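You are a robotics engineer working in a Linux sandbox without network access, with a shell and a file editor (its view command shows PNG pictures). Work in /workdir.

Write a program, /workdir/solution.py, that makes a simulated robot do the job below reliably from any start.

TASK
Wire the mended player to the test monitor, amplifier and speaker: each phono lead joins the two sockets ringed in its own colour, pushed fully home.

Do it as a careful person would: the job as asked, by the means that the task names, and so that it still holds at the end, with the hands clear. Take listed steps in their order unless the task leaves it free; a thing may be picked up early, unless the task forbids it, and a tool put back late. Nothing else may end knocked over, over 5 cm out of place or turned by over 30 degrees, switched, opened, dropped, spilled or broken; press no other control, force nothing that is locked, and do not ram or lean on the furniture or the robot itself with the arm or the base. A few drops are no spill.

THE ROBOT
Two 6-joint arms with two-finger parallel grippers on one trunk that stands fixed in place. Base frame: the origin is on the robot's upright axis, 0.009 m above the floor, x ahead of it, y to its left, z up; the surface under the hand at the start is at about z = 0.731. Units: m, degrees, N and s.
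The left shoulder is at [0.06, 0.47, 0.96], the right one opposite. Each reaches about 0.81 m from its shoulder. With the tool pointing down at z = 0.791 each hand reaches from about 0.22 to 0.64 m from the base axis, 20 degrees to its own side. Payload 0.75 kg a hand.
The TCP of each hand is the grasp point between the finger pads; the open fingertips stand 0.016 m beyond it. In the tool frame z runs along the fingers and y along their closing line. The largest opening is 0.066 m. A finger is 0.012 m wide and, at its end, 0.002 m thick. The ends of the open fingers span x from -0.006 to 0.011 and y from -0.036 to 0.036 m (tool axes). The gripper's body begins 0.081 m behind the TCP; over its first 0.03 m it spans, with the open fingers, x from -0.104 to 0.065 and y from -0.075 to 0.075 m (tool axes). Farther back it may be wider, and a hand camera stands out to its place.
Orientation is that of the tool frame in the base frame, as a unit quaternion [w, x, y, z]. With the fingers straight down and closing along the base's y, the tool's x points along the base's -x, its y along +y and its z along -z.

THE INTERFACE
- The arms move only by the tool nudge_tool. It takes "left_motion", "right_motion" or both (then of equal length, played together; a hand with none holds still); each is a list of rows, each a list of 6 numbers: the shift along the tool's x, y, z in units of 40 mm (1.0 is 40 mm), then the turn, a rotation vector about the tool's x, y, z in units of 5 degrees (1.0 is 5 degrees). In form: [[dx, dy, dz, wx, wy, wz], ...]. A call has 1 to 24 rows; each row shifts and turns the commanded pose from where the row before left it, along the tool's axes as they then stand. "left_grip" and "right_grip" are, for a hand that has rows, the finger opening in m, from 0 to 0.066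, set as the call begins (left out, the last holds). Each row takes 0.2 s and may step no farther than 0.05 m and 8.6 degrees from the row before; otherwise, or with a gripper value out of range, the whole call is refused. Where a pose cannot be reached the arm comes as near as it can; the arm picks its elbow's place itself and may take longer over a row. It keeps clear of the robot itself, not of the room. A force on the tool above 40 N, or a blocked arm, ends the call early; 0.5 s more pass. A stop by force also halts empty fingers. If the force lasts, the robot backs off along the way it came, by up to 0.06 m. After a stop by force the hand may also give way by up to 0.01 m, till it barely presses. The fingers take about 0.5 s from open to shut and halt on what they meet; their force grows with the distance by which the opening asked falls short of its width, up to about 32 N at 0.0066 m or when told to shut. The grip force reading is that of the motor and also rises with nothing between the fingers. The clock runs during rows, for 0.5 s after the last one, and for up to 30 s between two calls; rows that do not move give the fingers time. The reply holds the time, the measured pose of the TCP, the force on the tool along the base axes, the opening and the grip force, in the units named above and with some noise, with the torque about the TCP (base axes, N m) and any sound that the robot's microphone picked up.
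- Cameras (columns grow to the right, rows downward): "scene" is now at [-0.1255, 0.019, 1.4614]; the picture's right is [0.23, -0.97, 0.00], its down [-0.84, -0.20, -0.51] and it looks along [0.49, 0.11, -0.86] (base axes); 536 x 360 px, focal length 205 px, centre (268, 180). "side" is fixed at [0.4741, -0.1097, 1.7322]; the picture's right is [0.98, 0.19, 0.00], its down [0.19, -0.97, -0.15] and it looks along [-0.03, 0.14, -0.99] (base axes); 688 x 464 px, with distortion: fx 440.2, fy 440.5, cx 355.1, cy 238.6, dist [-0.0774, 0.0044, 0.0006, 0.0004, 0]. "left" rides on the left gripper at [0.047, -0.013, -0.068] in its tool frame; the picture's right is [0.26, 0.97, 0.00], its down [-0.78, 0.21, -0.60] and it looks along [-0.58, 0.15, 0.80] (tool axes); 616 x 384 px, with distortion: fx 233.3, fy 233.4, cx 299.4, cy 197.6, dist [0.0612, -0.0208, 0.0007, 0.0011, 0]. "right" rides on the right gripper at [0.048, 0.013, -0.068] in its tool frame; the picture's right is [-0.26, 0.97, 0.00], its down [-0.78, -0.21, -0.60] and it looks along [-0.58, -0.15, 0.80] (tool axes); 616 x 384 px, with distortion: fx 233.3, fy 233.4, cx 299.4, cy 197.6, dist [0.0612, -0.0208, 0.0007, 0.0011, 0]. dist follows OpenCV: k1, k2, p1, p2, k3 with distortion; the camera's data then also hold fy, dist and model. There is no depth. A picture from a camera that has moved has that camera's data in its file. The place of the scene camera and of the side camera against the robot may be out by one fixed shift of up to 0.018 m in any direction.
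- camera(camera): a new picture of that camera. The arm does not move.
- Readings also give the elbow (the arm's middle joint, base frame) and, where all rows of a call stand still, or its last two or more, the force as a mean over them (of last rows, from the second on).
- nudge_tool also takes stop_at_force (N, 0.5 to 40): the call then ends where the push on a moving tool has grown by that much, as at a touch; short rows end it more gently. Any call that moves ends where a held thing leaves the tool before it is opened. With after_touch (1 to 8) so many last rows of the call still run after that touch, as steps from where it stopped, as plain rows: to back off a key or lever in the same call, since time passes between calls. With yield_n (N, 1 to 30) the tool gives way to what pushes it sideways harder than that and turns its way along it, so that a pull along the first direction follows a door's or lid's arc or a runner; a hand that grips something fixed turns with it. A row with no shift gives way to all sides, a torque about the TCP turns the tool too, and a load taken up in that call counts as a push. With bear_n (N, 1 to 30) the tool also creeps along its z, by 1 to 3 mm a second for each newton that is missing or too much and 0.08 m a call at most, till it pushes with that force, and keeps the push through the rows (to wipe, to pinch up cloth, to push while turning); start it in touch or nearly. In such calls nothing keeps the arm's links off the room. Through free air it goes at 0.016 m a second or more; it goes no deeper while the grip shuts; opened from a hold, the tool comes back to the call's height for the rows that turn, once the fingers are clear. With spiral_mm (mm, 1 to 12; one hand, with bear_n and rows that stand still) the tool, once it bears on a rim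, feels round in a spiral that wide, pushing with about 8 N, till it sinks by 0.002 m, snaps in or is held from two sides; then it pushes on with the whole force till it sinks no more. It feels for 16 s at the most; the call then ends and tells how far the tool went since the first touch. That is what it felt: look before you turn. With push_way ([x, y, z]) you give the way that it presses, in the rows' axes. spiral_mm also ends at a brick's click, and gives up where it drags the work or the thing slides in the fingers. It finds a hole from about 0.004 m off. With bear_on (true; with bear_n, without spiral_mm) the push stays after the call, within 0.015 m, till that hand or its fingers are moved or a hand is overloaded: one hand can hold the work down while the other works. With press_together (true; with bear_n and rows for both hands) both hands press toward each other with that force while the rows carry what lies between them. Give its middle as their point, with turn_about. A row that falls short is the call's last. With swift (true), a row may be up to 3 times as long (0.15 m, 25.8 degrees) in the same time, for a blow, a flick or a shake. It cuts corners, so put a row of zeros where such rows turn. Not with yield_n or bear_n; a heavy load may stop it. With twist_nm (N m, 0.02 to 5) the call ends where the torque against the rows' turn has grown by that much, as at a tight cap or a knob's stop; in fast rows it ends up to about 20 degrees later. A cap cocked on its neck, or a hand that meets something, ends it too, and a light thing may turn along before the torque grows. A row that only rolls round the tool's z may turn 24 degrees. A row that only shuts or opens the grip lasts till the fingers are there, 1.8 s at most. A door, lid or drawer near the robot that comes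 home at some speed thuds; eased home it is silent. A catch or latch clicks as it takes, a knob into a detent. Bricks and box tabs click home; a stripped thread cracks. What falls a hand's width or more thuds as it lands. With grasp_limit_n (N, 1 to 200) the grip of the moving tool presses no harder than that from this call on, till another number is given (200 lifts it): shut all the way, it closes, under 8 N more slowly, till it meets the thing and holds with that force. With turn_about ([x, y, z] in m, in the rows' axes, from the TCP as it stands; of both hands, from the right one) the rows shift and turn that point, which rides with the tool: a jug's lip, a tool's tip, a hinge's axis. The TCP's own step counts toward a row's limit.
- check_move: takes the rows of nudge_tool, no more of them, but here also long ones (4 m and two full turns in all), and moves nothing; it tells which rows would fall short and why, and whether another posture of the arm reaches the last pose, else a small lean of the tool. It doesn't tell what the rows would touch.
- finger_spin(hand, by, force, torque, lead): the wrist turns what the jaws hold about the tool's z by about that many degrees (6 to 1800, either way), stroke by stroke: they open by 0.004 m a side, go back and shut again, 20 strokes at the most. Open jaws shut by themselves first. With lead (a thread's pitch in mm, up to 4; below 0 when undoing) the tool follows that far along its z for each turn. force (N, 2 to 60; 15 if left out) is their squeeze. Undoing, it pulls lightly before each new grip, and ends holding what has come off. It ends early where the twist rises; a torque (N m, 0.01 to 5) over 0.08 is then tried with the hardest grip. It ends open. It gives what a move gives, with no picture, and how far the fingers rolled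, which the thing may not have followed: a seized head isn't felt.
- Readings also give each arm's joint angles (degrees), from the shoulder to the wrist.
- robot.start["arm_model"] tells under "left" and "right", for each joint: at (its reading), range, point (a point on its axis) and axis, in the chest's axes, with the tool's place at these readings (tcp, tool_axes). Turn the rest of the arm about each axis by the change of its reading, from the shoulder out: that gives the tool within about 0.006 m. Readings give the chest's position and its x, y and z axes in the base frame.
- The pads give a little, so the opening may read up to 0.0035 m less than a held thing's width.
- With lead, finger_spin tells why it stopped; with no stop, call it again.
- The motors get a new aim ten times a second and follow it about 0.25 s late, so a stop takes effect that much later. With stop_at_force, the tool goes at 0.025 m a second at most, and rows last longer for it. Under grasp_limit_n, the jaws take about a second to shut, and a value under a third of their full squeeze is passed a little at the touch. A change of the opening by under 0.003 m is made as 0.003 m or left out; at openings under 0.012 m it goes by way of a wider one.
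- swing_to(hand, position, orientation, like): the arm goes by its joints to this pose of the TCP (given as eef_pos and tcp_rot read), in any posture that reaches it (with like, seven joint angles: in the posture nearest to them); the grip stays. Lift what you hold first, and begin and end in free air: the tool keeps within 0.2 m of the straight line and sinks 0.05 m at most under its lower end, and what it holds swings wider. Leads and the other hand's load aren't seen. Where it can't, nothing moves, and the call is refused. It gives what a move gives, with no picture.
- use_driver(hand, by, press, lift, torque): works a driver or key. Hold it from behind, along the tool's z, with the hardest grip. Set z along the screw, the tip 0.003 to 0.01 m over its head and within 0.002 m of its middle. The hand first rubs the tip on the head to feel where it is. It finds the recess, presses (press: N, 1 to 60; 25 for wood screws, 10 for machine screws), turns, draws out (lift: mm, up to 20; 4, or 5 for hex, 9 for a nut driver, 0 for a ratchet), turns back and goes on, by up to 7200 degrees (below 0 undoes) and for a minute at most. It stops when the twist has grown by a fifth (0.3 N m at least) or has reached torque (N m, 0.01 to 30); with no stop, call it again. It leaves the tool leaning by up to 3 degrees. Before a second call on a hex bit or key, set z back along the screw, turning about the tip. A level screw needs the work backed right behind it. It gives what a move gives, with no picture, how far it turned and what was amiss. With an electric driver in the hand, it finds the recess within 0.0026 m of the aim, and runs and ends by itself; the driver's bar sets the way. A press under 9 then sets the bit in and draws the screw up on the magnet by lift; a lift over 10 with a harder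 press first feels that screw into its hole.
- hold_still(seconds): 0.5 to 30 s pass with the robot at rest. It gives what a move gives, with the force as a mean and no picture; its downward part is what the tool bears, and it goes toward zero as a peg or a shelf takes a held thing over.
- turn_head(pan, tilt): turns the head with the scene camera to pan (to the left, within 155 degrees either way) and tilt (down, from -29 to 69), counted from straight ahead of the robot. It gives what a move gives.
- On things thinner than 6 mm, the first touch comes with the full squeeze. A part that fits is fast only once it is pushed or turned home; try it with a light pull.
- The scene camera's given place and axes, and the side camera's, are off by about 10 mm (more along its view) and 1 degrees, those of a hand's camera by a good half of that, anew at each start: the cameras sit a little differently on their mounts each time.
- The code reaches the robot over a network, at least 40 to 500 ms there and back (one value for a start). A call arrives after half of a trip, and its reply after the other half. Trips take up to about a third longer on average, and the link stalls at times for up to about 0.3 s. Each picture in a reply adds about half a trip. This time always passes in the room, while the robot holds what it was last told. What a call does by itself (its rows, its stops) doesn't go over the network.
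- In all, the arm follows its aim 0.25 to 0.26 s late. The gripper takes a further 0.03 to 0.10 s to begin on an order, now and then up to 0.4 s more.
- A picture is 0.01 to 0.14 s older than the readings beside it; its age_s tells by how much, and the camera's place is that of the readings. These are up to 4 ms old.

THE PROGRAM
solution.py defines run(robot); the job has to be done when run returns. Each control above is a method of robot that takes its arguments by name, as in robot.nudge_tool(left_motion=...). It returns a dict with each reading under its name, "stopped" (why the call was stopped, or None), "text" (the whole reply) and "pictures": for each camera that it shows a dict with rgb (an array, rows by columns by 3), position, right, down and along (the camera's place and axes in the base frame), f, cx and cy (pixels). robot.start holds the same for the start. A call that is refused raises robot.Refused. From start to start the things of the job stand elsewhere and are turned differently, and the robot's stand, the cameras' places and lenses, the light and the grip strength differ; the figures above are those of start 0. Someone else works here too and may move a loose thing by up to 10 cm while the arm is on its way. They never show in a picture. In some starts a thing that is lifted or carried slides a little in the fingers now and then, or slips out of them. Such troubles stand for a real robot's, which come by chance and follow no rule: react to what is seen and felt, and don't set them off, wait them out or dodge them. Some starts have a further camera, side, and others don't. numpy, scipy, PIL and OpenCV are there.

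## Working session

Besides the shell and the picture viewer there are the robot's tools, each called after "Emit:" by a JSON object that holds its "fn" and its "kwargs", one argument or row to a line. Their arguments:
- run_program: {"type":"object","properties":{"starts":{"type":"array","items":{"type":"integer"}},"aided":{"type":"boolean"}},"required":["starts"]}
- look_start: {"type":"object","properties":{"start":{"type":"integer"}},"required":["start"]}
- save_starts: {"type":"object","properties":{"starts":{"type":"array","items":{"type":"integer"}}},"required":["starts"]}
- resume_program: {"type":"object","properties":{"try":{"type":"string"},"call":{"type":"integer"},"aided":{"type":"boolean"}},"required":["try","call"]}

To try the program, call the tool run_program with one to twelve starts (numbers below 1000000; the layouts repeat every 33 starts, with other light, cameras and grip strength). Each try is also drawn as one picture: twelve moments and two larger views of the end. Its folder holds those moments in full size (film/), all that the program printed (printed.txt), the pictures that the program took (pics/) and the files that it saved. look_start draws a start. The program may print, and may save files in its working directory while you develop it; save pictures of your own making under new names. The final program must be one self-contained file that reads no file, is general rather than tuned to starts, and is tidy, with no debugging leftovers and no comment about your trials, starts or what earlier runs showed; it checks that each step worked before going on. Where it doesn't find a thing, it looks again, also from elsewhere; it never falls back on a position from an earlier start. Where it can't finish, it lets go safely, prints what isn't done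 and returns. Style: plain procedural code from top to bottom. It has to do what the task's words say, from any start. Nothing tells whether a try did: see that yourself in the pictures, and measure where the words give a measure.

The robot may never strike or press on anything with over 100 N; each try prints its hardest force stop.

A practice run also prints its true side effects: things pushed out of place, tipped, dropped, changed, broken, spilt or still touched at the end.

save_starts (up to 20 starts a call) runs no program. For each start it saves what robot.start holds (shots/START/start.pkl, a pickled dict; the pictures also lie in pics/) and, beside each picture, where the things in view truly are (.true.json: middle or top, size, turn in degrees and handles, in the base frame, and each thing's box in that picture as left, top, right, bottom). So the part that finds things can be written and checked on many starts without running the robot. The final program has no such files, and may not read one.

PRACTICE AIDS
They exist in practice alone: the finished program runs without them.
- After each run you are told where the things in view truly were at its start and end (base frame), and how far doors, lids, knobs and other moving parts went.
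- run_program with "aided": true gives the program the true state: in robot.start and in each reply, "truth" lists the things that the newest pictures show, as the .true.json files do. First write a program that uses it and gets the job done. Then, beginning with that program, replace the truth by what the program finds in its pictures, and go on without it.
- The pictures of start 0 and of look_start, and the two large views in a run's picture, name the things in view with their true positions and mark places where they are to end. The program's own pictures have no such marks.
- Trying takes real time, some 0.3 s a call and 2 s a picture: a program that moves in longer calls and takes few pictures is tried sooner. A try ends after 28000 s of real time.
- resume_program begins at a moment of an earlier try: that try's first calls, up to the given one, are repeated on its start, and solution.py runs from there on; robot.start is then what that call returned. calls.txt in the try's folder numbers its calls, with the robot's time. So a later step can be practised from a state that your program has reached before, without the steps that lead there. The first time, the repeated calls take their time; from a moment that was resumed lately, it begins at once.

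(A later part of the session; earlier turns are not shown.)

```bash
cd /workdir && cat dev/p6_handling.py
```

```text
# ---------------------------------------------------- picking up and laying down

def way_out(hand, joints, opening):
    """The free way up from a low posture: straight up if there is room, else aslant."""
    tcp, axes = forward(hand, joints)
    ways = np.array([[x, 0, 0.045] for x in (0, -0.015, 0.015, -0.035, 0.035, 0.06)])
    return max(ways, key=lambda way: min(0.012, clearances(
        hand, np.linspace(joints, moved(hand, joints, tcp + way, axes), 5)[1:], opening).min()))


def measure_lying(views, plug, within):
    """A lying plug as the newest of these close views shows it, or None. Older ones add depth if it has lain still."""
    shots = [(view, camera_pose(view)) for view in views]
    near = [found for found in find_plugs(views[-1], [plug["colour"]])
            if length(found["centre"] - plug["centre"]) < within and found["axis"] @ plug["axis"] > 0.9]
    spread = [0.01, 0.01, 0.0005, 0.3, 0.02, 0.3]
    newest = max((fit_plug(shots[-1:], guess, spread, (0.004, 0.003, 0.002, 0.001)) for guess in [plug] + near),
                 key=lambda fit: fit["share"])
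    together = fit_plug(shots, newest, [0.01, 0.01, 0.001, 0.3, 0.01, 0.5])
    DEBUG(" look", len(near), (together["centre"] - plug["centre"]) * 1000, (together["centre"][2] - BENCH["table"]) * 1000, (together["axis"] - plug["axis"]) * 57, newest["share"], together["share"], together["halo"], views[-1]["opening"])
    seen = together if together["share"] > newest["share"] - 0.15 else newest
    sound = seen["share"] > 0.4 and seen["axis"] @ plug["axis"] > 0.9 and seen["centre"][2] > BENCH["table"] + 0.002
    return seen if sound and length(seen["centre"] - plug["centre"]) < within else None


def in_room(view, held):
    """A held plug's centre and axis in the base frame when this picture was taken."""
    tcp, axes = corrected(view["hand"], ARM[view["hand"]]["errors"], view["joints"], view["tcp"], view["axes"])
    return tcp + axes @ held["centre"], axes @ held["axis"]


def measure_held(view, held):
    """The plug between the fingers, in the tool frame, allowing for its having slid or tilted."""
    frame, fits = plug_frame(held["axis"]), []
    for ahead, up, pitch in ((0, 0, 0), (0.005, 0, 0), (-0.005, 0, 0), (0, 0, 0.3), (0, 0, -0.3), (0, 0.003, 0), (0, -0.003, 0)):
        guess = dict(held, centre=held["centre"] + [ahead, 0, up] @ frame, axis=direction(0, pitch) @ frame)
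        fits.append(fit_plug([(view, ARM[view["hand"]]["mount"])], guess, [0.001, 0.0005, 0.001, 0.01, 0.05, 0.4]))
        if fits[0]["share"] > 0.8:
            break
    f = max(fits, key=lambda fit: fit["share"] + 0.12 * (fit is fits[0])); DEBUG(" held", (f["centre"] - held["centre"]) * 1000, (f["axis"] - held["axis"]) * 57, f["share"], f["halo"], len(fits))
    return max(fits, key=lambda fit: fit["share"] + 0.12 * (fit is fits[0]))


def well_held(held, lean):
    """Whether a plug sits in the fingers squarely enough to be pushed in."""
    axes = tool_axes(0, lean)
    ahead, _, up = axes @ (held["centre"] - FINGERTIP)
    return -0.007 < ahead < 0.011 and -0.002 < up < 0.008 and (axes @ held["axis"])[0] > np.cos(np.radians(16))


def let_go(robot, hand, opening=AJAR):
    drive(robot, hand, [], opening, pause=2)
    tcp, axes = tool_pose(hand)
    step_to(robot, hand, tcp + way_out(hand, true_joints(hand), opening), axes, stride=0.012)


def close_in(robot, pick):
    """From above a lying plug, bring the fingers down on both sides of its barrel. Gives it as last seen, or None.

    They come down shut and open just over the barrel, so that cords which hang above it stay outside them."""
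    hand, plug, grip = pick["hand"], pick["plug"], (pick["lean"], pick["turn"], pick["roll"])
    drive(robot, hand, [], AJAR, pause=1)
    views = [take_picture(robot, hand)]
    seen = measure_lying(views, plug, 0.025)
    if not seen and not plug["awkward"] and not failed_grips(plug):
        return None
    plug = seen or plug
    tcp, axes = grip_pose(plug, *grip)
    drive(robot, hand, [], 0.0, pause=1)
    settle(robot, hand, tcp + 0.015 * UP, axes, 0.0025, rounds=3)
    drive(robot, hand, [], pick["opening"], pause=1)
    for within, stops in ((0.012, ((0.013, 0.001, 3), (0, 0.0015, 4))), (0.008, ((0, 0.003, 2),))):
        views.append(take_picture(robot, hand))
        plug = measure_lying(views, plug, within) or plug
        tcp, axes = grip_pose(plug, *grip)
        for height, tolerance, rounds in stops:
            settle(robot, hand, tcp + height * UP, axes, tolerance, rounds)
            DEBUG(" at", height, (tool_pose(hand)[0] - tcp - height * UP) @ plug_frame(plug["axis"]).T * 1000, ARM[hand]["force"])
    return plug


def pick_up(robot, pick):
    """Take a lying plug by its barrel and lift it. Gives how it is held, or None."""
    hand, joints = pick["hand"], pick["joints"]
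    out, (tcp, axes) = way_out(hand, joints, AJAR), forward(hand, joints)
    take_turn(robot, hand)
    plug = travel(robot, hand, moved(hand, joints, tcp + out, axes), 0.0) and close_in(robot, pick)
    if not plug:
        return None
    drive(robot, hand, [], 0.0, pause=2)
    DEBUG(" shut", ARM[hand]["opening"] * 1000, ARM[hand]["force"])
    if not EMPTY < ARM[hand]["opening"] < OVERFULL:
        let_go(robot, hand, pick["opening"])
        return None
    tcp, axes = tool_pose(hand)
    held = dict(plug, centre=(plug["centre"] - tcp) @ axes * [1, 0, 1],
                axis=tool_axes(0, pick["lean"])[0] * np.sign(np.cos(np.radians(pick["turn"]))))
    step_to(robot, hand, tcp + out, axes, stride=0.012)
    if ARM[hand]["opening"] < EMPTY:
        let_go(robot, hand)
        return None
    seen = measure_held(take_picture(robot, hand), held)
    return seen if seen["share"] > 0.55 else held


def go_over(robot, spot, wary=True):
    """Carry the held plug to just above a place where it is to lie."""
    hand, (tcp, axes) = spot["hand"], forward(spot["hand"], spot["joints"])
    above = moved(hand, spot["joints"], tcp + way_out(hand, spot["joints"], AJAR), axes)
    return travel(robot, hand, above, wary=wary)


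def lay_down(robot, pick, spot, height):
    """Let the held plug go at this height over a spot or, if a cord holds it back, halfway back to where it lay."""
    hand, plug = pick["hand"], pick["plug"]
    if (ARM[hand]["snagged"] or not spot or not go_over(robot, spot)) and ARM[hand]["opening"] > SHUT:
        TRIED["snags"] += [plug["colour"]] * ARM[hand]["snagged"]
        halfway = plug["centre"] + (tool_pose(hand)[0] - plug["centre"]) * [0.5, 0.5, 0]
        spots = pick_options(dict(plug, centre=halfway), [(hand, pick["lean"], pick["turn"], pick["roll"])])
        spot = min(spots, key=lambda option: swing(pick["joints"], option["joints"]), default=pick)
        go_over(robot, spot, wary=False)
    if ARM[hand]["opening"] > SHUT:
        tcp, axes = forward(hand, spot["joints"])
        settle(robot, hand, tcp + height * UP, axes, 0.003)
    else:
        TRIED["snags"].append(plug["colour"])
    let_go(robot, hand)


def draw_out(robot, hand, plug):
    """Draw a held lead upward till it is free. That takes the device's weight off it instead of dragging it."""
    arm, slack, strained = ARM[hand], 0, 0
    starts = reaches(hand, *over_entry(hand, plug["entry"], DRAW_RISES[0]), AJAR)
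    path = [min(starts, key=lambda start: start[0] + swing(true_joints(hand), start[1]))[1]]
    if not travel(robot, hand, path[0], wary=bool(BENCH["filled"])):
        return
    for rise in DRAW_RISES[1:]:
        tcp, axes = over_entry(hand, plug["entry"], rise)
        if any(length(tcp - seat) > 0.36 for seat in seats(plug["colour"])):
            break
        path.append(moved(hand, path[-1], tcp, axes))
        if not drive(robot, hand, np.linspace(*path[-2:], 5)[1:] - arm["errors"][:6], pause=2):
            break
        DEBUG(" draw", rise, lag(hand) * 1000, arm["force"])
        slack = slack + 1 if lag(hand)[2] < 0.0065 and rise > plug["run"] + 0.02 else 0
        # A hard pull means that the device is tilting, which mustn't go far.
        strained += lag(hand)[2] > 0.026
        if slack == 3 or strained == 5:
            break
    drive(robot, hand, np.linspace(arm["aim"], path[-5:][0] - arm["errors"][:6], 12)[1:])


# -------------------------------------------------------------- plugging in

# Where the pin's tip is held, from its socket: back, toward the arm's own side and up.
TO_SEE_RING = np.array([[0.019, 0.022, 0.06], [0.019, 0.045, 0.045], [0.019, -0.04, 0.055], [0.045, 0.01, 0.075]])
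TO_SEE_PLUG = np.array([[0.014, 0.024, 0.002], [0.014, -0.032, 0.002], [0.04, 0.015, 0.002]])


def push_pose(push, place, held, short):
    """The tool's pose with the held plug in line with the socket, the barrel's centre this far from the ring."""
    way = direction(socket_pose(push["socket"])[1])
    axes = tool_axes(heading_of(way), push["lean"], push["roll"])
    axes = from_rotvec(np.cross(axes @ held["axis"], way)) @ axes
    return place - short * way - axes @ held["centre"], axes


def posture_at(push, place, held, offset):
    """The posture with the pin's tip this far from its socket, or None if there is no room for it."""
    hand, (tcp, axes) = push["hand"], push_pose(push, place, held, PIN_TIP)
    way, left = axes @ held["axis"], axes[:, 1]
    joints = moved(hand, push["joints"], tcp + offset @ np.array([-way, SIDE[hand] * left, np.cross(way, left)]), axes)
    return joints if clearances(hand, joints, OVERFULL)[:len(GRIPPER)].min() > 0 else None


def views_round(robot, push, place, held, offsets):
    """Pictures, one at a time, with the held plug at these offsets from its socket."""
    hand = push["hand"]
    for offset in offsets:
        joints = posture_at(push, place, held, offset)
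        if joints is not None and travel(robot, hand, joints):
            yield take_picture(robot, hand)
        if ARM[hand]["snagged"] or ARM[hand]["opening"] < EMPTY:
            break


def line_up(robot, push, held):
    """Bring the pin just in front of its socket. Gives the socket's place and the held plug, or None."""
    hand, socket = push["hand"], push["socket"]
    for view in views_round(robot, push, socket_pose(socket)[0], held, TO_SEE_RING):
        follow_devices([view])
        expected, shots = socket_pose(socket)[0], [(view, in_room(view, held))]
        guesses = [expected] + [ring_position(ring) for ring in find_rings(view) if ring["colour"] == held["colour"]]
        place, support = max((fit_socket(shots, socket, guess) for guess in guesses if length(guess - expected) < 0.04),
                             key=lambda fit: min(fit[1], 25))
        DEBUG(" ring", (place - expected) * 1000, support, len(guesses))
        if support >= 18:
            break
    else:
        return None
    # The plug is measured against the plain front, since the ring behind it would pass for part of it.
    for view in views_round(robot, push, place, held, TO_SEE_PLUG):
        seen = measure_held(view, held)
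        if seen["share"] > 0.55:
            break
    else:
        return None
    if not well_held(seen, push["lean"]) or posture_at(push, place, seen, [SEATED - PIN_TIP, 0, 0]) is None:
        DEBUG(" badly held", well_held(seen, push["lean"]))
        return None
    settle(robot, hand, *push_pose(push, place, seen, PIN_TIP + 0.012), 0.002)
    shots += [(near, in_room(near, seen)) for near in (view, take_picture(robot, hand))]
    place, support = fit_socket(shots, socket, place)
    DEBUG(" ring", (place - expected) * 1000, support)
    settle(robot, hand, *push_pose(push, place, seen, PIN_TIP + 0.007), 0.001)
    return (place, seen) if ARM[hand]["opening"] > EMPTY else None


def push_home(robot, hand, home, way):
    """Push straight toward this place of the TCP, then ease off. Gives the outcome:
    "home" if the plug snapped in, "missed" if the pin didn't enter, "tipped" if the hand lurched, or else "stuck".

    The soft arm would sag under a plain push, so travel that fails to happen is turned into
    the joint deflections that give a force along the way alone."""
    arm, stride = ARM[hand], 0.002
    slopes = jacobian(hand, true_joints(hand))[:3]
    per_newton = way @ slopes / STIFFNESS
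    give = way @ slopes @ per_newton
    snaps, load, asked, steps_left, outcome = arm["snaps"], 0.0, 0.0, 12, "stuck"
    depth = (tool_pose(hand)[0] - home) @ way
    for step in range(70):
        off = tool_pose(hand)[0] - home
        gained, depth = off @ way - depth, off @ way
        ahead, *sways = (joint_step(hand, true_joints(hand), line, np.zeros(3)) for line in plug_frame(way))
        short = max(asked - gained, -load * give) if step > 1 else 0
        load += short / give
        firm = load > 27 or length(arm["force"]) > 33
        steps_left -= 4 * (arm["snaps"] > snaps) + firm
        if gained > 0.008 or abs(off[2]) > 0.0045:
            outcome = "tipped"
        elif load > 13 and depth < -0.0075:
            outcome = "missed"
        KEEP('push', hand=hand, depth=depth + 0.011, aside=off - depth * way, way=way, est=load, snapped=arm["snaps"] > snaps)
        if outcome != "stuck" or steps_left <= 0 or depth > 0.025:
            break
        asked = 0 if firm else stride
        steer = 0.4 * (plug_frame(way)[1:] @ off * [load < 4, 1]) @ sways
        aim = arm["aim"] + (asked - short) * ahead + short / give * per_newton - steer
        if step == 0:
            arm["preload"] = STICTION * np.clip(2 * ahead, -1, 1)
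        if load > 4:
            sway = sways[step % 2] * (0.0007 + 0.00004 * load)
            done = drive(robot, hand, aim + np.outer([1, 1, -1, -1, 0], sway), pause=1)
        else:
            done = drive(robot, hand, [aim], pause=1, lead=0)
        if not done:
            break
    DEBUG(" pushed", step, depth * 1000, load, arm["force"], "home" if arm["snaps"] > snaps else outcome)
    ease_off(robot, hand)
    return "home" if arm["snaps"] > snaps else outcome


def look_at_socket(view, socket):
    """What a picture shows in a socket: "empty", "home", "stuck" (a plug that stands proud) or None if unclear.

    Also gives how far a plug stands proud, and notes where the device now is."""
    follow_devices([view])
    (expected, yaw), camera, colour = socket_pose(socket), camera_pose(view), SOCKET_COLOUR[socket]
    way = direction(yaw)
    if any(ring["colour"] == colour and length(ring_position(ring) - expected) < 0.025 for ring in find_rings(view)):
        return "empty", 0

    def standing(place, spread):
        guesses = [dict(colour=colour, centre=place - (SEATED + run) * way, axis=way, halo=0)
                   for run in (0, 0.005, 0.01, -0.005)]
        return max((fit_plug([(view, camera)], guess, spread) for guess in guesses), key=lambda fit: fit["share"])

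    for aside in (0, 0.007, -0.007, 0.014, -0.014):
        plug = standing(expected + aside * plug_frame(way)[1], [0.005, 0.005, 0.0005, 0.03, 0.02, 0.4])
        if plug["share"] > 0.45:
            break
    else:
        DEBUG(" socket", socket, "no plug", SEAT(socket))
        return None, 0
    place, support = max((fit_socket([(view, (plug["centre"], plug["axis"]))], socket, guess)
                          for guess in (expected, plug["centre"] + SEATED * way)), key=lambda fit: fit[1])
    plug = standing(place, [0.005, 0.0003, 0.00005, 0.01, 0.005, 0.4])
    proud = (place - plug["centre"]) @ way - SEATED
    DEBUG(" socket", socket, (place - expected) * 1000, support, "proud", proud * 1000, plug["share"], SEAT(socket))
    if support < 15 or plug["share"] < 0.4:
        return None, 0
    BENCH["devices"][SOCKET_DEVICE[socket], :2] += (place - expected)[:2]
    return "stuck" if proud > 0.0025 else "home", proud


def press_in(robot, socket, proud):
    """Take a plug that stands proud of its socket by the barrel, squarely, and push. Gives "home" or "stuck"."""
    push = min(push_options(socket), key=lambda option: option["cost"], default=None)
    if not push:
        return "stuck"
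    hand, leaned = push["hand"], tool_axes(0, push["lean"])
    TRIED["pushes"].append((socket, hand, push["lean"]))
    held = dict(centre=FINGERTIP + [0.003, 0, 0.004] @ leaned, axis=leaned[0])
    tcp, axes = push_pose(push, socket_pose(socket)[0], held, SEATED + proud)
    take_turn(robot, hand)
    if not travel(robot, hand, moved(hand, push["joints"], tcp + 0.035 * UP, axes), AJAR):
        return "stuck"
    look_at_socket(take_picture(robot, hand), socket)
    place, yaw = socket_pose(socket)
    settle(robot, hand, *push_pose(push, place, held, SEATED + proud), 0.001)
    drive(robot, hand, [], 0.0, pause=2)
    DEBUG(" regrip", ARM[hand]["opening"] * 1000); take_picture(robot, hand)
    outcome = "missed"
    if EMPTY < ARM[hand]["opening"] < OVERFULL:
        outcome = push_home(robot, hand, tool_pose(hand)[0] + proud * direction(yaw), direction(yaw))
    let_go(robot, hand)
    # A plug that takes the full push without a snap and shows no gap was home already.
    seen, proud = look_at_socket(take_picture(robot, hand), socket)
    return "home" if outcome == "home" or outcome == "stuck" and seen and proud < 0.001 else "stuck"


def plug_in(robot, push, held):
    """Push the held plug into its socket and let go. False if it didn't enter and is still held, or was lost."""
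    hand, socket = push["hand"], push["socket"]
    way = direction(socket_pose(socket)[1])
    lined_up = line_up(robot, push, held)
    if not lined_up:
        return False
    home, axes = push_pose(push, *lined_up, SEATED)
    outcome = push_home(robot, hand, home, way)
    if outcome == "tipped":
        # Backing off with a plug that is in after all would drag the device along.
        seen = measure_held(take_picture(robot, hand), lined_up[1])
        outcome = "stuck" if seen["share"] > 0.4 and well_held(seen, push["lean"]) else "missed"
    if outcome == "missed":
        step_to(robot, hand, tool_pose(hand)[0] - 0.02 * way, axes)
        DEBUG(" missed"); take_picture(robot, hand)
        return False
    # A device that was pushed back lies as far beyond its old place as the hand went.
    slid = max((tool_pose(hand)[0] - home) @ way - 0.003, 0)
    BENCH["devices"][SOCKET_DEVICE[socket], :2] += (lined_up[0] - socket_pose(socket)[0] + slid * way)[:2]
    let_go(robot, hand)
    BENCH["filled"][socket] = outcome
    if look_at_socket(take_picture(robot, hand), socket)[0] == "empty":
        del BENCH["filled"][socket]
    return True
```

```bash
cd /workdir && cp -r dev dev_016 && cat tmp/t63.py; cat dev/ed.py; cat dev/load.py; cat tmp/t42.py; cat dev/mock.py; cat dev/devs.py; cat dev/brief.sh dev/part.sh
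```

```text
import sys;args=sys.argv[1:];sys.argv=sys.argv[:1]
exec(open('/workdir/tmp/t30.py').read())
R=[]
for name in args:
    E=load(name);ids=[i for i in E if i>40];D0=E[ids[0]]['bench']['devices'].copy();first={};last={}
    for i in sorted(E):
        for t in E[i]['truth'] or []:
            for k,n in enumerate(DEVICE_NAMES):
                if n in t['name']:
                    y=np.radians(t['yaw']+90);p=np.r_[np.array(t['centre'][:2])-0.105*direction(y)[:2],y];first.setdefault(k,p);last[k]=p
        if i<=40 or i>700:continue
        v=use(E[i]);T=np.array([D0[k]+last[k]-first[k] for k in range(4)]);P=socket_places(T,BENCH['height'])
        for ring,s in match_rings(find_rings(v),P,0.08):
            cam=camera_pose(v);p=ring_position(ring)
            f=least_squares(lambda x:ring_misfit(*cam,ring['rays'],x[:3],x[3]),np.r_[p,BENCH['row'][2]],x_scale='jac',max_nfev=20)
            sd=np.sqrt(np.linalg.inv(f.jac.T@f.jac)[3,3])
            R.append((length(p-cam[0]),unit(cam[0]-p)[2],np.degrees(f.x[3]-T[SOCKET_DEVICE[s],2]),np.degrees(sd),*(ring_at_level(ring)-P[s])[:2]*1000,*(f.x[:3]-P[s])*1000,s,i,int(name.split(':')[1])))
R=np.array(R);np.save('tmp/t63.npy',R)
for lo,hi in ((0,.13),(.13,.16),(.16,.2),(.2,.25),(.25,.3),(.3,1)):
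    m=(R[:,0]>lo)&(R[:,0]<=hi)
    print(lo,hi,m.sum(),'yaw',np.percentile(abs(R[m,2]),[50,90,99,100]).round(1),'sd',np.median(R[m,3]).round(1),'level',np.percentile(length(R[m,4:6]),[50,90,99,100]).round(1),'size',np.percentile(length(R[m,6:9]),[50,90,99,100]).round(1))
def sub(f,a,b,n=1):
    f='/workdir/dev/'+f;import glob;f=glob.glob(f+'*')[0]
    s=open(f).read(); assert s.count(a)>=1,(f,a); assert n==0 or s.count(a)==n,(f,a,s.count(a)); open(f,'w').write(s.replace(a,b))
def redef(f,name,new):
    import glob,re;f=glob.glob('/workdir/dev/'+f+'*')[0];s=open(f).read()
    m=re.search(r'^def %s\(.*?(?=^\n\n\S|\Z)'%name,s,re.S|re.M);assert m,name
    open(f,'w').write(s[:m.start()]+new.strip('\n')+'\n'+s[m.end():])
# exec(open('dev/load.py').read()); E=load('007_start0') -> {call id: entry}; v=use(E[id]) restores ARM/BENCH and gives the view
import pickle,glob,os,sys,time
for _f in sorted(glob.glob('/workdir/dev/p[0-9]*.py')):exec(open(_f).read())
exec(open('/workdir/tmp/plot.py').read())
np.set_printoptions(precision=2,suppress=True,linewidth=200)
DEBUG=KEEP=lambda *a,**k:0
def load(d):
    d=glob.glob('/workdir/runs/'+d.replace(':','_start'))[0];L=pickle.load(open(d+'/log.pkl','rb'))
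    F=sorted([f for f in glob.glob(d+'/pics/*.png') if '/000_' not in f and f.endswith(('left.png','right.png'))],key=lambda f:int(os.path.basename(f).split('_')[0]))
    V=[e for e in L if e['kind']=='view']
    for e,f in zip(V,F):e['file']=f
    load.all=L
    return {e['call']:e for e in V}
def use(e,state=None):
    st=state or e
    for h in HANDS:ARM[h].clear();ARM[h].update(st['arm'][h])
    BENCH.clear();BENCH.update(st['bench']);BENCH['devices']=BENCH['devices'].copy();BENCH.setdefault('row',BENCH['devices'][1].copy())
    raw=cv2.imread(e['file']);return dict(e['view'],rgb=np.float32(raw[:,:,::-1]*e['scale']),raw=raw)
def crop(v,c=None,size=160,zoom=2,marks=(),text=''):
    c=np.round(pixels(v,ARM[v['hand']]['mount'],np.array([0.004,0,0.0135])) if c is None else c)
    im=cv2.resize(cv2.getRectSubPix(v['raw'],(size+1,size+1),tuple(map(float,c))),None,fx=zoom,fy=zoom,interpolation=cv2.INTER_CUBIC)
    for k,m in enumerate(marks):
        for q in np.reshape(m,(-1,2)):cv2.circle(im,tuple(np.round(((q-c+size/2+.5)*zoom-.5)*16).astype(int)),16,[(255,0,255),(255,255,0),(0,255,0)][k%3],-1,16,4)
    im=np.ascontiguousarray(im[::-1,::-1]);cv2.putText(im,f"{v.get('id','')} {text}",(3,12),0,0.42,(255,255,0),1);return im
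exec(open('/workdir/dev/load.py').read());np.set_printoptions(precision=1)
E=load(sys.argv[1]);lo,hi=int(sys.argv[2]),int(sys.argv[3]);col=sys.argv[4];dev=sys.argv[5]
for e in load.all:
    if not lo<=e['call']<=hi:continue
    if e['kind']=='view':
        print(e['call'],'view',[((np.array(t['centre'])*1000).round().tolist(),t['yaw'],t.get('tilt')) for t in e['truth'] if t['name']==col+' phono plug' or dev in t['name']])
    elif e['kind']=='push':print(e['call'],'%.1f'%(e['depth']*1000-11),e['aside']*1000,'%.0f'%e['est'],e['arm'][e['hand']]['force'],'%.1f'%(e['arm'][e['hand']]['opening']*1000))
# smoke test: ideal arms, nearest logged picture. mock.py RUN:START scanNo
import sys;args=sys.argv[1:];sys.argv=sys.argv[:1]
exec(open('/workdir/tmp/t30.py').read());np.set_printoptions(precision=1)
SEAT=lambda s:'';DEBUG=lambda *a:print(*a) if str(a[0]).startswith(('scan','=====','FAIL','route',' search',' regrip')) else 0
exec([l for l in open('/workdir/dev/debug.py') if l.startswith('def describe')][0])
E,S=scans(args[0]);ids=S[int(args[1])];VS=[use(E[i],E[ids[-1]]) for i in ids]
class Mock:
    Refused=KeyError;w={h:WIDE for h in HANDS};n=0;low=0
    def hold_still(s,**k):return s.nudge_tool()
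    def nudge_tool(s,**k):
        r=dict(text='',stopped=None);s.n+=1
        for h in HANDS:
            if h+'_grip' in k:s.w[h]=max(k[h+'_grip'],0.011)
            q=ARM[h]['aim'];p,a=forward(h,q)
            r.update({h+'_eef_pos':p,h+'_tcp_rot':np.roll(Rotation.from_matrix(a).as_quat(),1),h+'_force':[0,0,0],h+'_gripper_width':s.w[h],h+'_joint angles':np.insert(np.degrees(q*np.where([1,0,0,1,0,1],-SIDE[h],1)),2,0)})
        return r
def take_picture(robot,hand):return dict(min(VS,key=lambda v:length(v['tcp']-ARM[hand]['tcp'])+0.1*length(to_rotvec(v['axes'].T@ARM[hand]['axes']))+(v['hand']!=hand)))
R=Mock();t0=time.time();plugs=scan(R,[]);print(time.time()-t0,R.n)
draw=choose_draw(plugs)
if draw:
    for p in plugs:p['awkward']=True
    do_job(R,plugs,draw,None);print(R.n)
    for p in plugs:p['awkward']=False
pick,target=choose_job(plugs);pick['plug']['awkward']=True;do_job(R,plugs,pick,target);print(R.n)
R.w[pick['hand']]=0.011;ARM[pick['hand']].update(snagged=True,opening=0.011);lay_down(R,pick,None,0.02)
print(press_in(R,6,0.003));check_socket(R,7);park(R,'left');park(R,'right');print(np.degrees(ARM['right']['aim']),R.n,time.time()-t0)
# devs.py RUN:START : true device moves
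exec(open('/workdir/dev/load.py').read())
for d in sys.argv[1:]:
  E=load(d);last={}
  for i in sorted(E):
    for t in E[i]['truth'] or []:
        k=[k for k,n in enumerate(DEVICE_NAMES) if n in t['name']]
        if not k:continue
        now=np.r_[np.array(t['centre'])*1000,t['yaw']*2,t['tilt']*2];k=k[0]
        if k in last and abs(now-last[k][1]).max()>4:print(d,'%d-%d'%(last[k][0],i),DEVICE_NAMES[k],((now-last[k][1])/[1,1,1,2,2]).round().astype(int));last[k]=(i,now)
        else:last[k]=(i,last.get(k,(0,now))[1])
#!/bin/sh
# brief.sh RUN:START
grep -E "=====|FAILED|pushed|RESULT|Trace|Error|route|off posture|neck|badly|!! [^N]|out of reach|cpu|thud|snag|device" /workdir/runs/$(echo $1 | sed 's/:/_start/')/printed.txt | sed -E 's/ q\[[^]]*\]//g; s/ +/ /g; s/\.0([],])/\1/g' | tr -d "'" | cut -c1-${2:-130}
#!/bin/sh
# part.sh RUN:START from to [from to ...]
f=/workdir/runs/$(echo $1 | sed 's/:/_start/')/printed.txt; shift
while [ $# -gt 1 ]; do awk -F'[][]' -v a=$1 -v b=$2 '$2>=a && $2<=b' $f | sed -E 's/ +/ /g; s/\.0([],])/\1/g' | tr -d "'" | sed -E "s#; the commanded pose.*##; s#\(the readings.*##; s#out of reach, appr.*#out of reach#" | cut -c1-220; shift 2; done
```

```bash
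cd /workdir && for s in 7 13 17 18 20 25 26 27 28 29 30 32; do echo "== $s"; grep -n -A1 "blocked" runs/016_start$s/printed.txt | cut -c1-170 | grep -v "^--" | head -12; done
```

```text
== 7
200:[901]   !! stopped in row 3 (left hand): the arm was blocked; the commanded pose is now the measured one ['stopped in row 3 (left hand): the arm was blocked; the comm
201-[902]  pushed 36 7.431 20.308 [ 1.1 -3.1  0.6] stuck
== 13
152:[715]   !! stopped in row 6 (left hand): the arm was blocked; the commanded pose is now the measured one ['stopped in row 6 (left hand): the arm was blocked; the comm
153-[716]  pushed 37 2.387 23.466 [-1.4  1.2  1. ] home
== 17
86:[446]   !! stopped in row 3 (left hand): the arm was blocked; the commanded pose is now the measured one ['stopped in row 3 (left hand): the arm was blocked; the comma
87-[447]  pushed 40 -1.098 18.935 [-2.5  4.4  0. ] stuck
== 18
83:[430]   !! stopped in row 4 (left hand): the arm was blocked; the commanded pose is now the measured one ['stopped in row 4 (left hand): the arm was blocked; the comma
84-[431]  pushed 41 0.188 20.023 [ 0.1  1.3 -0.2] stuck
== 20
== 25
== 26
== 27
== 28
== 29
== 30
== 32
```

```bash
cd /workdir && sh dev/part.sh 016:7 780 910 | cut -c1-190; python3 tmp/t42.py 016:7 780 910 yellow player | cut -c1-200 | awk 'NR<=200' | grep -v "^$" | tail -75
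```

```text
[780] look 1 [-0.7 -0.3 -0.1] 6.078 [ 0.5 -0.5 -0.8] 0.969 0.969 0.346 0.028
[785] look 1 [0.6 0.8 0.9] 6.97 [-0.2 0.1 0.8] 0.969 0.969 0.191 0.017
[787] at 0.013 [ 0.4 -0.3 0. ] [-2.6 0.2 2.3]
[788] at 0 [-0.6 0. 0.8] [-3.9 3.1 3. ]
[789] look 0 [0.3 0.4 0.4] 7.372 [-0.1 0.1 0.3] 0.969 0.948 0.063 0.017
[789] at 0 [-0.1 0. 0.4] [-3.9 3.1 3. ]
[790] shut 10.8 [-0.1 -0.5 1.8]
[792] held [ 0.4 -0. 0.4] [-0.2 -0. -0.4] 0.905 0.246 1
[812] ring [-0.6 -0.1 0.5] 48 3
[815] held [0.1 0. 0.1] [ 0. -0.2 0. ] 0.714 0.38 7
[819] ring [ 0.8 -0.1 -0.5] 0
[846] pushed 24 10.911 6.033 [-7.3 2.1 -4.2] tipped
[848] held [-2.7 0.2 -1.9] [ -6.5 0.1 -12.4] 0.455 0.419 7
[851] socket 1 [ 4.4 10.5 0.4] 29 proud -0.716 0.594 TRUE [-5. -1.7 1.5] tilt 86
[855] socket 1 [1.2 2. 0.8] 31 proud 2.369 0.906 TRUE [-5. -1.7 1.5] tilt 86
[855] check 1 -50 home
[858] socket 1 [-1.4 -1. 0.5] 35 proud 0.134 0.656 TRUE [-5. -1.7 1.5] tilt 86
[863] regrip 10.9
[901] !! stopped in row 3 (left hand): the arm was blocked
[902] pushed 36 7.431 20.308 [ 1.1 -3.1 0.6] stuck
[906] socket 1 [5.5 4. 0.8] 32 proud 0.548 0.688 TRUE [-4.7 -3.3 0.5] tilt 87
785 view [([329.0, 169.0, 741.0], -42.0, 90), ([362.0, 140.0, 741.0], -42.0, 90), ([596.0, -25.0, 769.0], -89.0, 0)]
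789 view [([329.0, 169.0, 741.0], -42.0, 90), ([362.0, 140.0, 741.0], -42.0, 90), ([596.0, -25.0, 769.0], -89.0, 0)]
792 view [([329.0, 170.0, 741.0], -42.0, 90), ([359.0, 142.0, 783.0], -47.0, 91), ([596.0, -25.0, 769.0], -89.0, 0)]
812 view [([326.0, 172.0, 741.0], -32.0, 90), ([457.0, 66.0, 827.0], 87.0, 90), ([596.0, -25.0, 769.0], -89.0, 0)]
815 view [([327.0, 171.0, 741.0], -29.0, 90), ([459.0, 72.0, 766.0], 90.0, 90), ([596.0, -25.0, 769.0], -89.0, 0)]
819 view [([327.0, 170.0, 741.0], -29.0, 90), ([464.0, 47.0, 773.0], 89.0, 90), ([596.0, -25.0, 769.0], -89.0, 0)]
822 -17.7 [ 0.  -0.6 -0. ] 0 [-4.7  7.6  2.1] 10.8
823 -16.4 [ 0.  -0.6  0.2] 0 [-4.   6.8  1.4] 10.8
824 -14.6 [ 0.  -0.5  0.1] 0 [-5.4  7.8  1.8] 10.8
825 -12.3 [-0.   0.7  0.4] 0 [-4.1  5.1  1.6] 10.8
826 -11.2 [ 0.  -0.2  0.1] 0 [-4.2  6.6  2.1] 10.8
827 -8.4 [-0.   0.6  0.1] 0 [-4.8  5.   2.4] 10.8
828 -7.7 [ 0.  -0.6 -0.2] 0 [-5.8  7.4  2.3] 10.8
829 -7.5 [ 0.  -0.6 -0.2] 1 [-6.3  6.5  3.1] 10.8
830 -7.2 [ 0.  -0.7 -0.2] 2 [-7.3  7.5  2.5] 10.8
831 -7.1 [ 0.  -0.7 -0.4] 2 [-5.4  3.   1.6] 10.8
832 -7.0 [ 0.  -0.7 -0.4] 3 [-5.   1.3  1.8] 10.8
833 -6.9 [ 0.  -0.6 -0.5] 3 [-7.3  1.8  3. ] 10.8
834 -6.6 [ 0.  -0.2 -0.5] 4 [-9.7  6.   2.5] 10.8
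835 -6.3 [ 0.  -0.1 -0.6] 4 [-7.1  0.4  1.1] 10.8
836 -5.7 [-0.   0.1 -0.4] 5 [-2.8 -4.1 -2.8] 10.8
837 -5.3 [-0.   1.  -0.5] 5 [ 0.2 -9.5 -2.6] 10.8
838 -5.3 [-0.   1.   0.4] 6 [-4.4 -1.8 -3.5] 10.8
839 -4.4 [-0.   0.7  0.1] 6 [-5.  -4.4 -1.9] 10.8
840 -4.0 [-0.   0.6  1.1] 7 [-9.6  4.1 -1.6] 10.8
841 -3.1 [-0.   0.4  0.8] 7 [-4.7 -7.   1. ] 10.8
842 -2.9 [-0.   0.5  0.8] 8 [-10.9   1.3   1.1] 10.8
843 -2.9 [-0.   0.6  0.3] 9 [-5.  -5.5 -0.8] 10.8
844 -2.9 [-0.   1.  -0.1] 9 [-8.  -5.3  0.6] 10.8
845 -2.6 [-0.   1.1 -0.3] 10 [-7.4 -5.5 -1.6] 10.8
846 10.9 [-0.4 10.4  2.3] 6 [-7.3  2.1 -4.2] 10.9
848 view [([327.0, 170.0, 741.0], -28.0, 90), ([498.0, 58.0, 772.0], 127.0, 86), ([604.0, -20.0, 769.0], -93.0, 0)]
851 view [([327.0, 170.0, 741.0], -28.0, 90), ([498.0, 58.0, 772.0], 127.0, 86), ([604.0, -21.0, 769.0], -93.0, 0)]
855 view [([327.0, 170.0, 741.0], -28.0, 90), ([498.0, 58.0, 772.0], 127.0, 86), ([604.0, -21.0, 769.0], -93.0, 0)]
858 view [([327.0, 170.0, 741.0], -28.0, 90), ([498.0, 58.0, 772.0], 127.0, 86), ([604.0, -21.0, 769.0], -93.0, 0)]
864 view [([327.0, 170.0, 741.0], -28.0, 90), ([498.0, 58.0, 772.0], 126.0, 86), ([604.0, -20.0, 769.0], -93.0, 0)]
864 -2.4 [ 0. -0.  0.] 0 [ 3.2 -5.2  0.4] 10.9
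865 -2.5 [ 0.  -0.5  0.1] 0 [-9.4  8.2  2.1] 10.9
866 -2.2 [ 0.  -1.3 -0. ] 1 [-12.9  10.3   4.5] 11.1
867 -2.2 [ 0.  -1.3  0.1] 1 [-9.1  6.4  3.6] 11.1
868 -2.2 [ 0.1 -1.4  0. ] 2 [-9.7  4.4  4.1] 11.1
869 -2.1 [ 0.1 -1.4  0. ] 3 [-8.   2.6  3.8] 11.1
870 -2.1 [ 0.1 -1.4  0. ] 3 [-6.4  0.7  3.6] 11.1
871 -2.1 [ 0.  -1.3 -0. ] 4 [-6.1 -1.8  1.6] 11.1
872 -2.0 [ 0.  -1.3 -0.1] 5 [-8.7 -1.1  3.1] 11.1
873 -2.1 [ 0.  -0.8 -0.8] 5 [-4.  -7.3  0.4] 11.1
874 -2.2 [ 0.  -0.6 -0.6] 6 [-2.4 -6.2  0.7] 11.1
875 -2.1 [ 0.  -0.5 -0.7] 7 [-2.8 -9.2 -1.8] 11.1
876 -1.9 [ 0.  -0.3 -0.5] 7 [-7.1 -2.8 -3.6] 11.1
877 0.1 [-0.   0.7  0. ] 7 [-4.6 -5.8 -2.8] 11.1
878 4.9 [-0.2  4.2  0.9] 6 [-8.3 -3.9 -1.6] 11.1
879 5.0 [-0.1  3.8  0.6] 7 [-6.2 -5.4  1.1] 11.1
880 5.1 [-0.1  3.8  0.4] 8 [-13.7   0.8   3.7] 11.1
881 5.1 [-0.1  3.7  0.6] 8 [-10.1  -2.5   0.3] 11.1
882 5.2 [-0.1  3.7  0.4] 9 [-15.5   2.7   1.7] 11.1
883 5.3 [-0.1  3.6  0.5] 10 [-9.2 -4.5  0.6] 11.1
884 5.3 [-0.1  3.7  0.4] 10 [-16.5   4.7   0.8] 11.1
885 5.5 [-0.1  3.7  0.3] 11 [-10.9  -5.1   1.1] 11.1
886 5.5 [-0.1  3.8  0.3] 11 [-18.3   2.5   1.5] 11.1
887 5.5 [-0.1  3.8  0.3] 12 [-14.1  -3.2  -0.8] 11.1
888 5.6 [-0.1  3.8  0.2] 13 [-17.2  -1.3   0.4] 11.1
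889 5.8 [-0.1  3.9  0.1] 13 [-12.9  -5.5   0.6] 11.1
890 5.6 [-0.1  4.   0.2] 14 [-20.3   6.4  -1.7] 11.1
891 6.1 [-0.1  3.6 -0. ] 15 [-16.4  -3.   -0.2] 11.1
892 6.2 [-0.1  3.6  0. ] 15 [-18.   -2.2  -0.2] 11.1
893 6.3 [-0.1  3.6 -0.1] 16 [-15.   -6.8   0.9] 11.1
894 6.2 [-0.1  3.7  0. ] 17 [-23.6   4.4  -1.7] 11.1
895 6.5 [-0.1  3.5 -0.3] 17 [-15.3  -8.2   0.4] 11.1
896 6.6 [-0.1  3.6 -0.2] 18 [-20.   -1.9   0. ] 11.1
897 7.0 [-0.1  3.4 -0.5] 18 [-18.2  -7.    0.7] 11.1
898 7.1 [-0.1  3.4 -0.5] 19 [-24.   -1.3  -0.4] 11.1
899 7.2 [-0.1  3.8 -0.7] 20 [-21.2  -4.1  -0.9] 11.1
900 7.4 [-0.1  3.8 -0.8] 20 [-25.5   0.2  -0.1] 11.1
906 view [([327.0, 170.0, 741.0], -28.0, 90), ([505.0, 63.0, 771.0], 109.0, 87), ([608.0, -18.0, 769.0], -95.0, 0)]
910 view [([327.0, 170.0, 741.0], -28.0, 90), ([505.0, 63.0, 771.0], 109.0, 87), ([608.0, -18.0, 769.0], -95.0, 0)]
```

```bash
cd /workdir && sh dev/part.sh 016:17 395 520 | cut -c1-190; python3 tmp/t42.py 016:17 425 452 white player | cut -c1-200
```

```text
[397] held [0.3 0. 0.3] [-1.4 0.1 -2.2] 0.81 0.303 1
[399] ring [-1. -1.1 0. ] 0
[446] !! stopped in row 3 (left hand): the arm was blocked
[447] pushed 40 -1.098 18.935 [-2.5 4.4 0. ] stuck
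[451] socket 2 no plug TRUE [-3.2 1.5 1.5] tilt 86
[454] socket 2 no plug TRUE [-3.2 1.5 1.5] tilt 86
[454] check 2 -50 None
[454] check 2 45 None
[456] socket 2 no plug TRUE [-3.2 1.5 1.5] tilt 86
[456] check 2 0 None
[458] socket 2 no plug TRUE [-3.2 1.5 1.5] tilt 86
[458] check 2 -25 None
[458] check 2 20 None
[467] scan 4 of 4 b(332,-69,92) r(500,-233,113 c1.0) r(540,-217,110 c1.0) w(336,-20,-69)
[467] ===== right 27/15/0 c1.2 q[ 67 62 49 -23 85 127] (white, [336, -20], -69) -> right 27/None/0 c0.9 q[ 39 46 74 -25 41 53] 4
[471] look 0 [ 1.7 -2.3 0.3] 6.543 [ 0.9 0.4 -0.9] 0.969 0.969 0.92 0.028
[475] look 0 [-0.8 1.5 1.6] 8.099 [-0.1 -0. 0.1] 0.938 0.953 0.678 0.024
[478] at 0.013 [-0.7 1.1 1.2] [-1.6 -3.9 1.8]
[480] at 0 [-0.8 -0.3 0.5] [-1.1 0. 3.4]
[481] look 0 [-0. 0.1 0.2] 8.269 [-0.1 -0. 0.5] 0.938 0.938 0.612 0.024
[481] at 0 [-0.7 -0.3 0.4] [-1.1 0. 3.4]
[482] shut 11.1 [-3.9 -6.8 5.6]
[484] held [-1.6 0.3 -0.8] [-0.6 2.2 -1.3] 0.667 0.61 7
[492] ring [-0.9 -0.1 0.3] 29 1
[494] held [ 0.3 -0.4 0.5] [ 0.7 -0.7 1.4] 1.0 0.515 1
[497] ring [-1.3 0. 0.6] 0
425 -4.6 [ 0.  -0.8 -0.1] 8 [-5.2 -4.5  0.3] 11.1
426 -4.7 [ 0.  -0.8 -0.1] 9 [ -1.  -11.4  -2.8] 11.1
427 -4.3 [ 0.  -0.8 -0. ] 9 [-6.8 -5.4 -1. ] 11.1
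428 -4.4 [ 0.  -0.9 -0.2] 10 [-4.1 -8.4 -3.4] 11.1
429 -4.2 [ 0.  -0.8  0.1] 10 [-8.2 -4.1 -2.2] 11.1
430 -4.2 [ 0.1 -1.1 -0.2] 11 [ -2.8 -12.2  -4.1] 11.1
431 -4.1 [ 0.1 -1.3 -0.1] 11 [-10.   -2.7  -0.3] 11.1
432 -4.3 [ 0.1 -1.4 -0.1] 12 [ -2.5 -13.4  -3.1] 11.1
433 -3.7 [ 0.1 -1.2 -0.3] 13 [ -3.2 -13.4  -1.2] 11.1
434 -3.7 [ 0.1 -1.3 -0.2] 13 [ -2.  -13.6  -3.5] 11.1
435 -3.4 [ 0.  -1.   0.2] 14 [-10.   -4.5  -4.7] 11.1
436 -3.4 [ 0.1 -1.2  0.3] 14 [ -4.5 -13.1  -2.2] 11.1
437 -3.0 [ 0.1 -1.3  0.2] 15 [-10.   -8.8  -2.3] 11.1
438 -3.2 [ 0.1 -1.4  0.3] 15 [ -5.8 -13.3  -3.4] 11.1
439 -3.1 [ 0.1 -1.4  0.3] 16 [ -6.  -13.1  -1.8] 11.1
440 -2.9 [ 0.1 -1.2  0.9] 16 [ -8.1 -11.7  -3.3] 11.1
441 -2.8 [ 0.1 -1.3  0.8] 17 [-14.7  -5.9  -2.1] 11.1
442 -2.7 [ 0.1 -1.4  0.9] 18 [ -8.1 -13.3  -2. ] 11.1
443 -1.6 [ 0.1 -1.8  1.3] 18 [ -8.9 -11.8  -3.4] 11.1
444 -1.4 [ 0.1 -1.9  1.3] 18 [-12.3  -8.9  -1.3] 11.1
445 -1.1 [ 0.1 -2.2  1.5] 19 [-17.8  -3.6  -2.2] 11.1
451 view [([331.0, -15.0, 754.0], -158.0, 90), ([538.0, 46.0, 785.0], -92.0, 86), ([645.0, 67.0, 782.0], -86.0, 0)]
```

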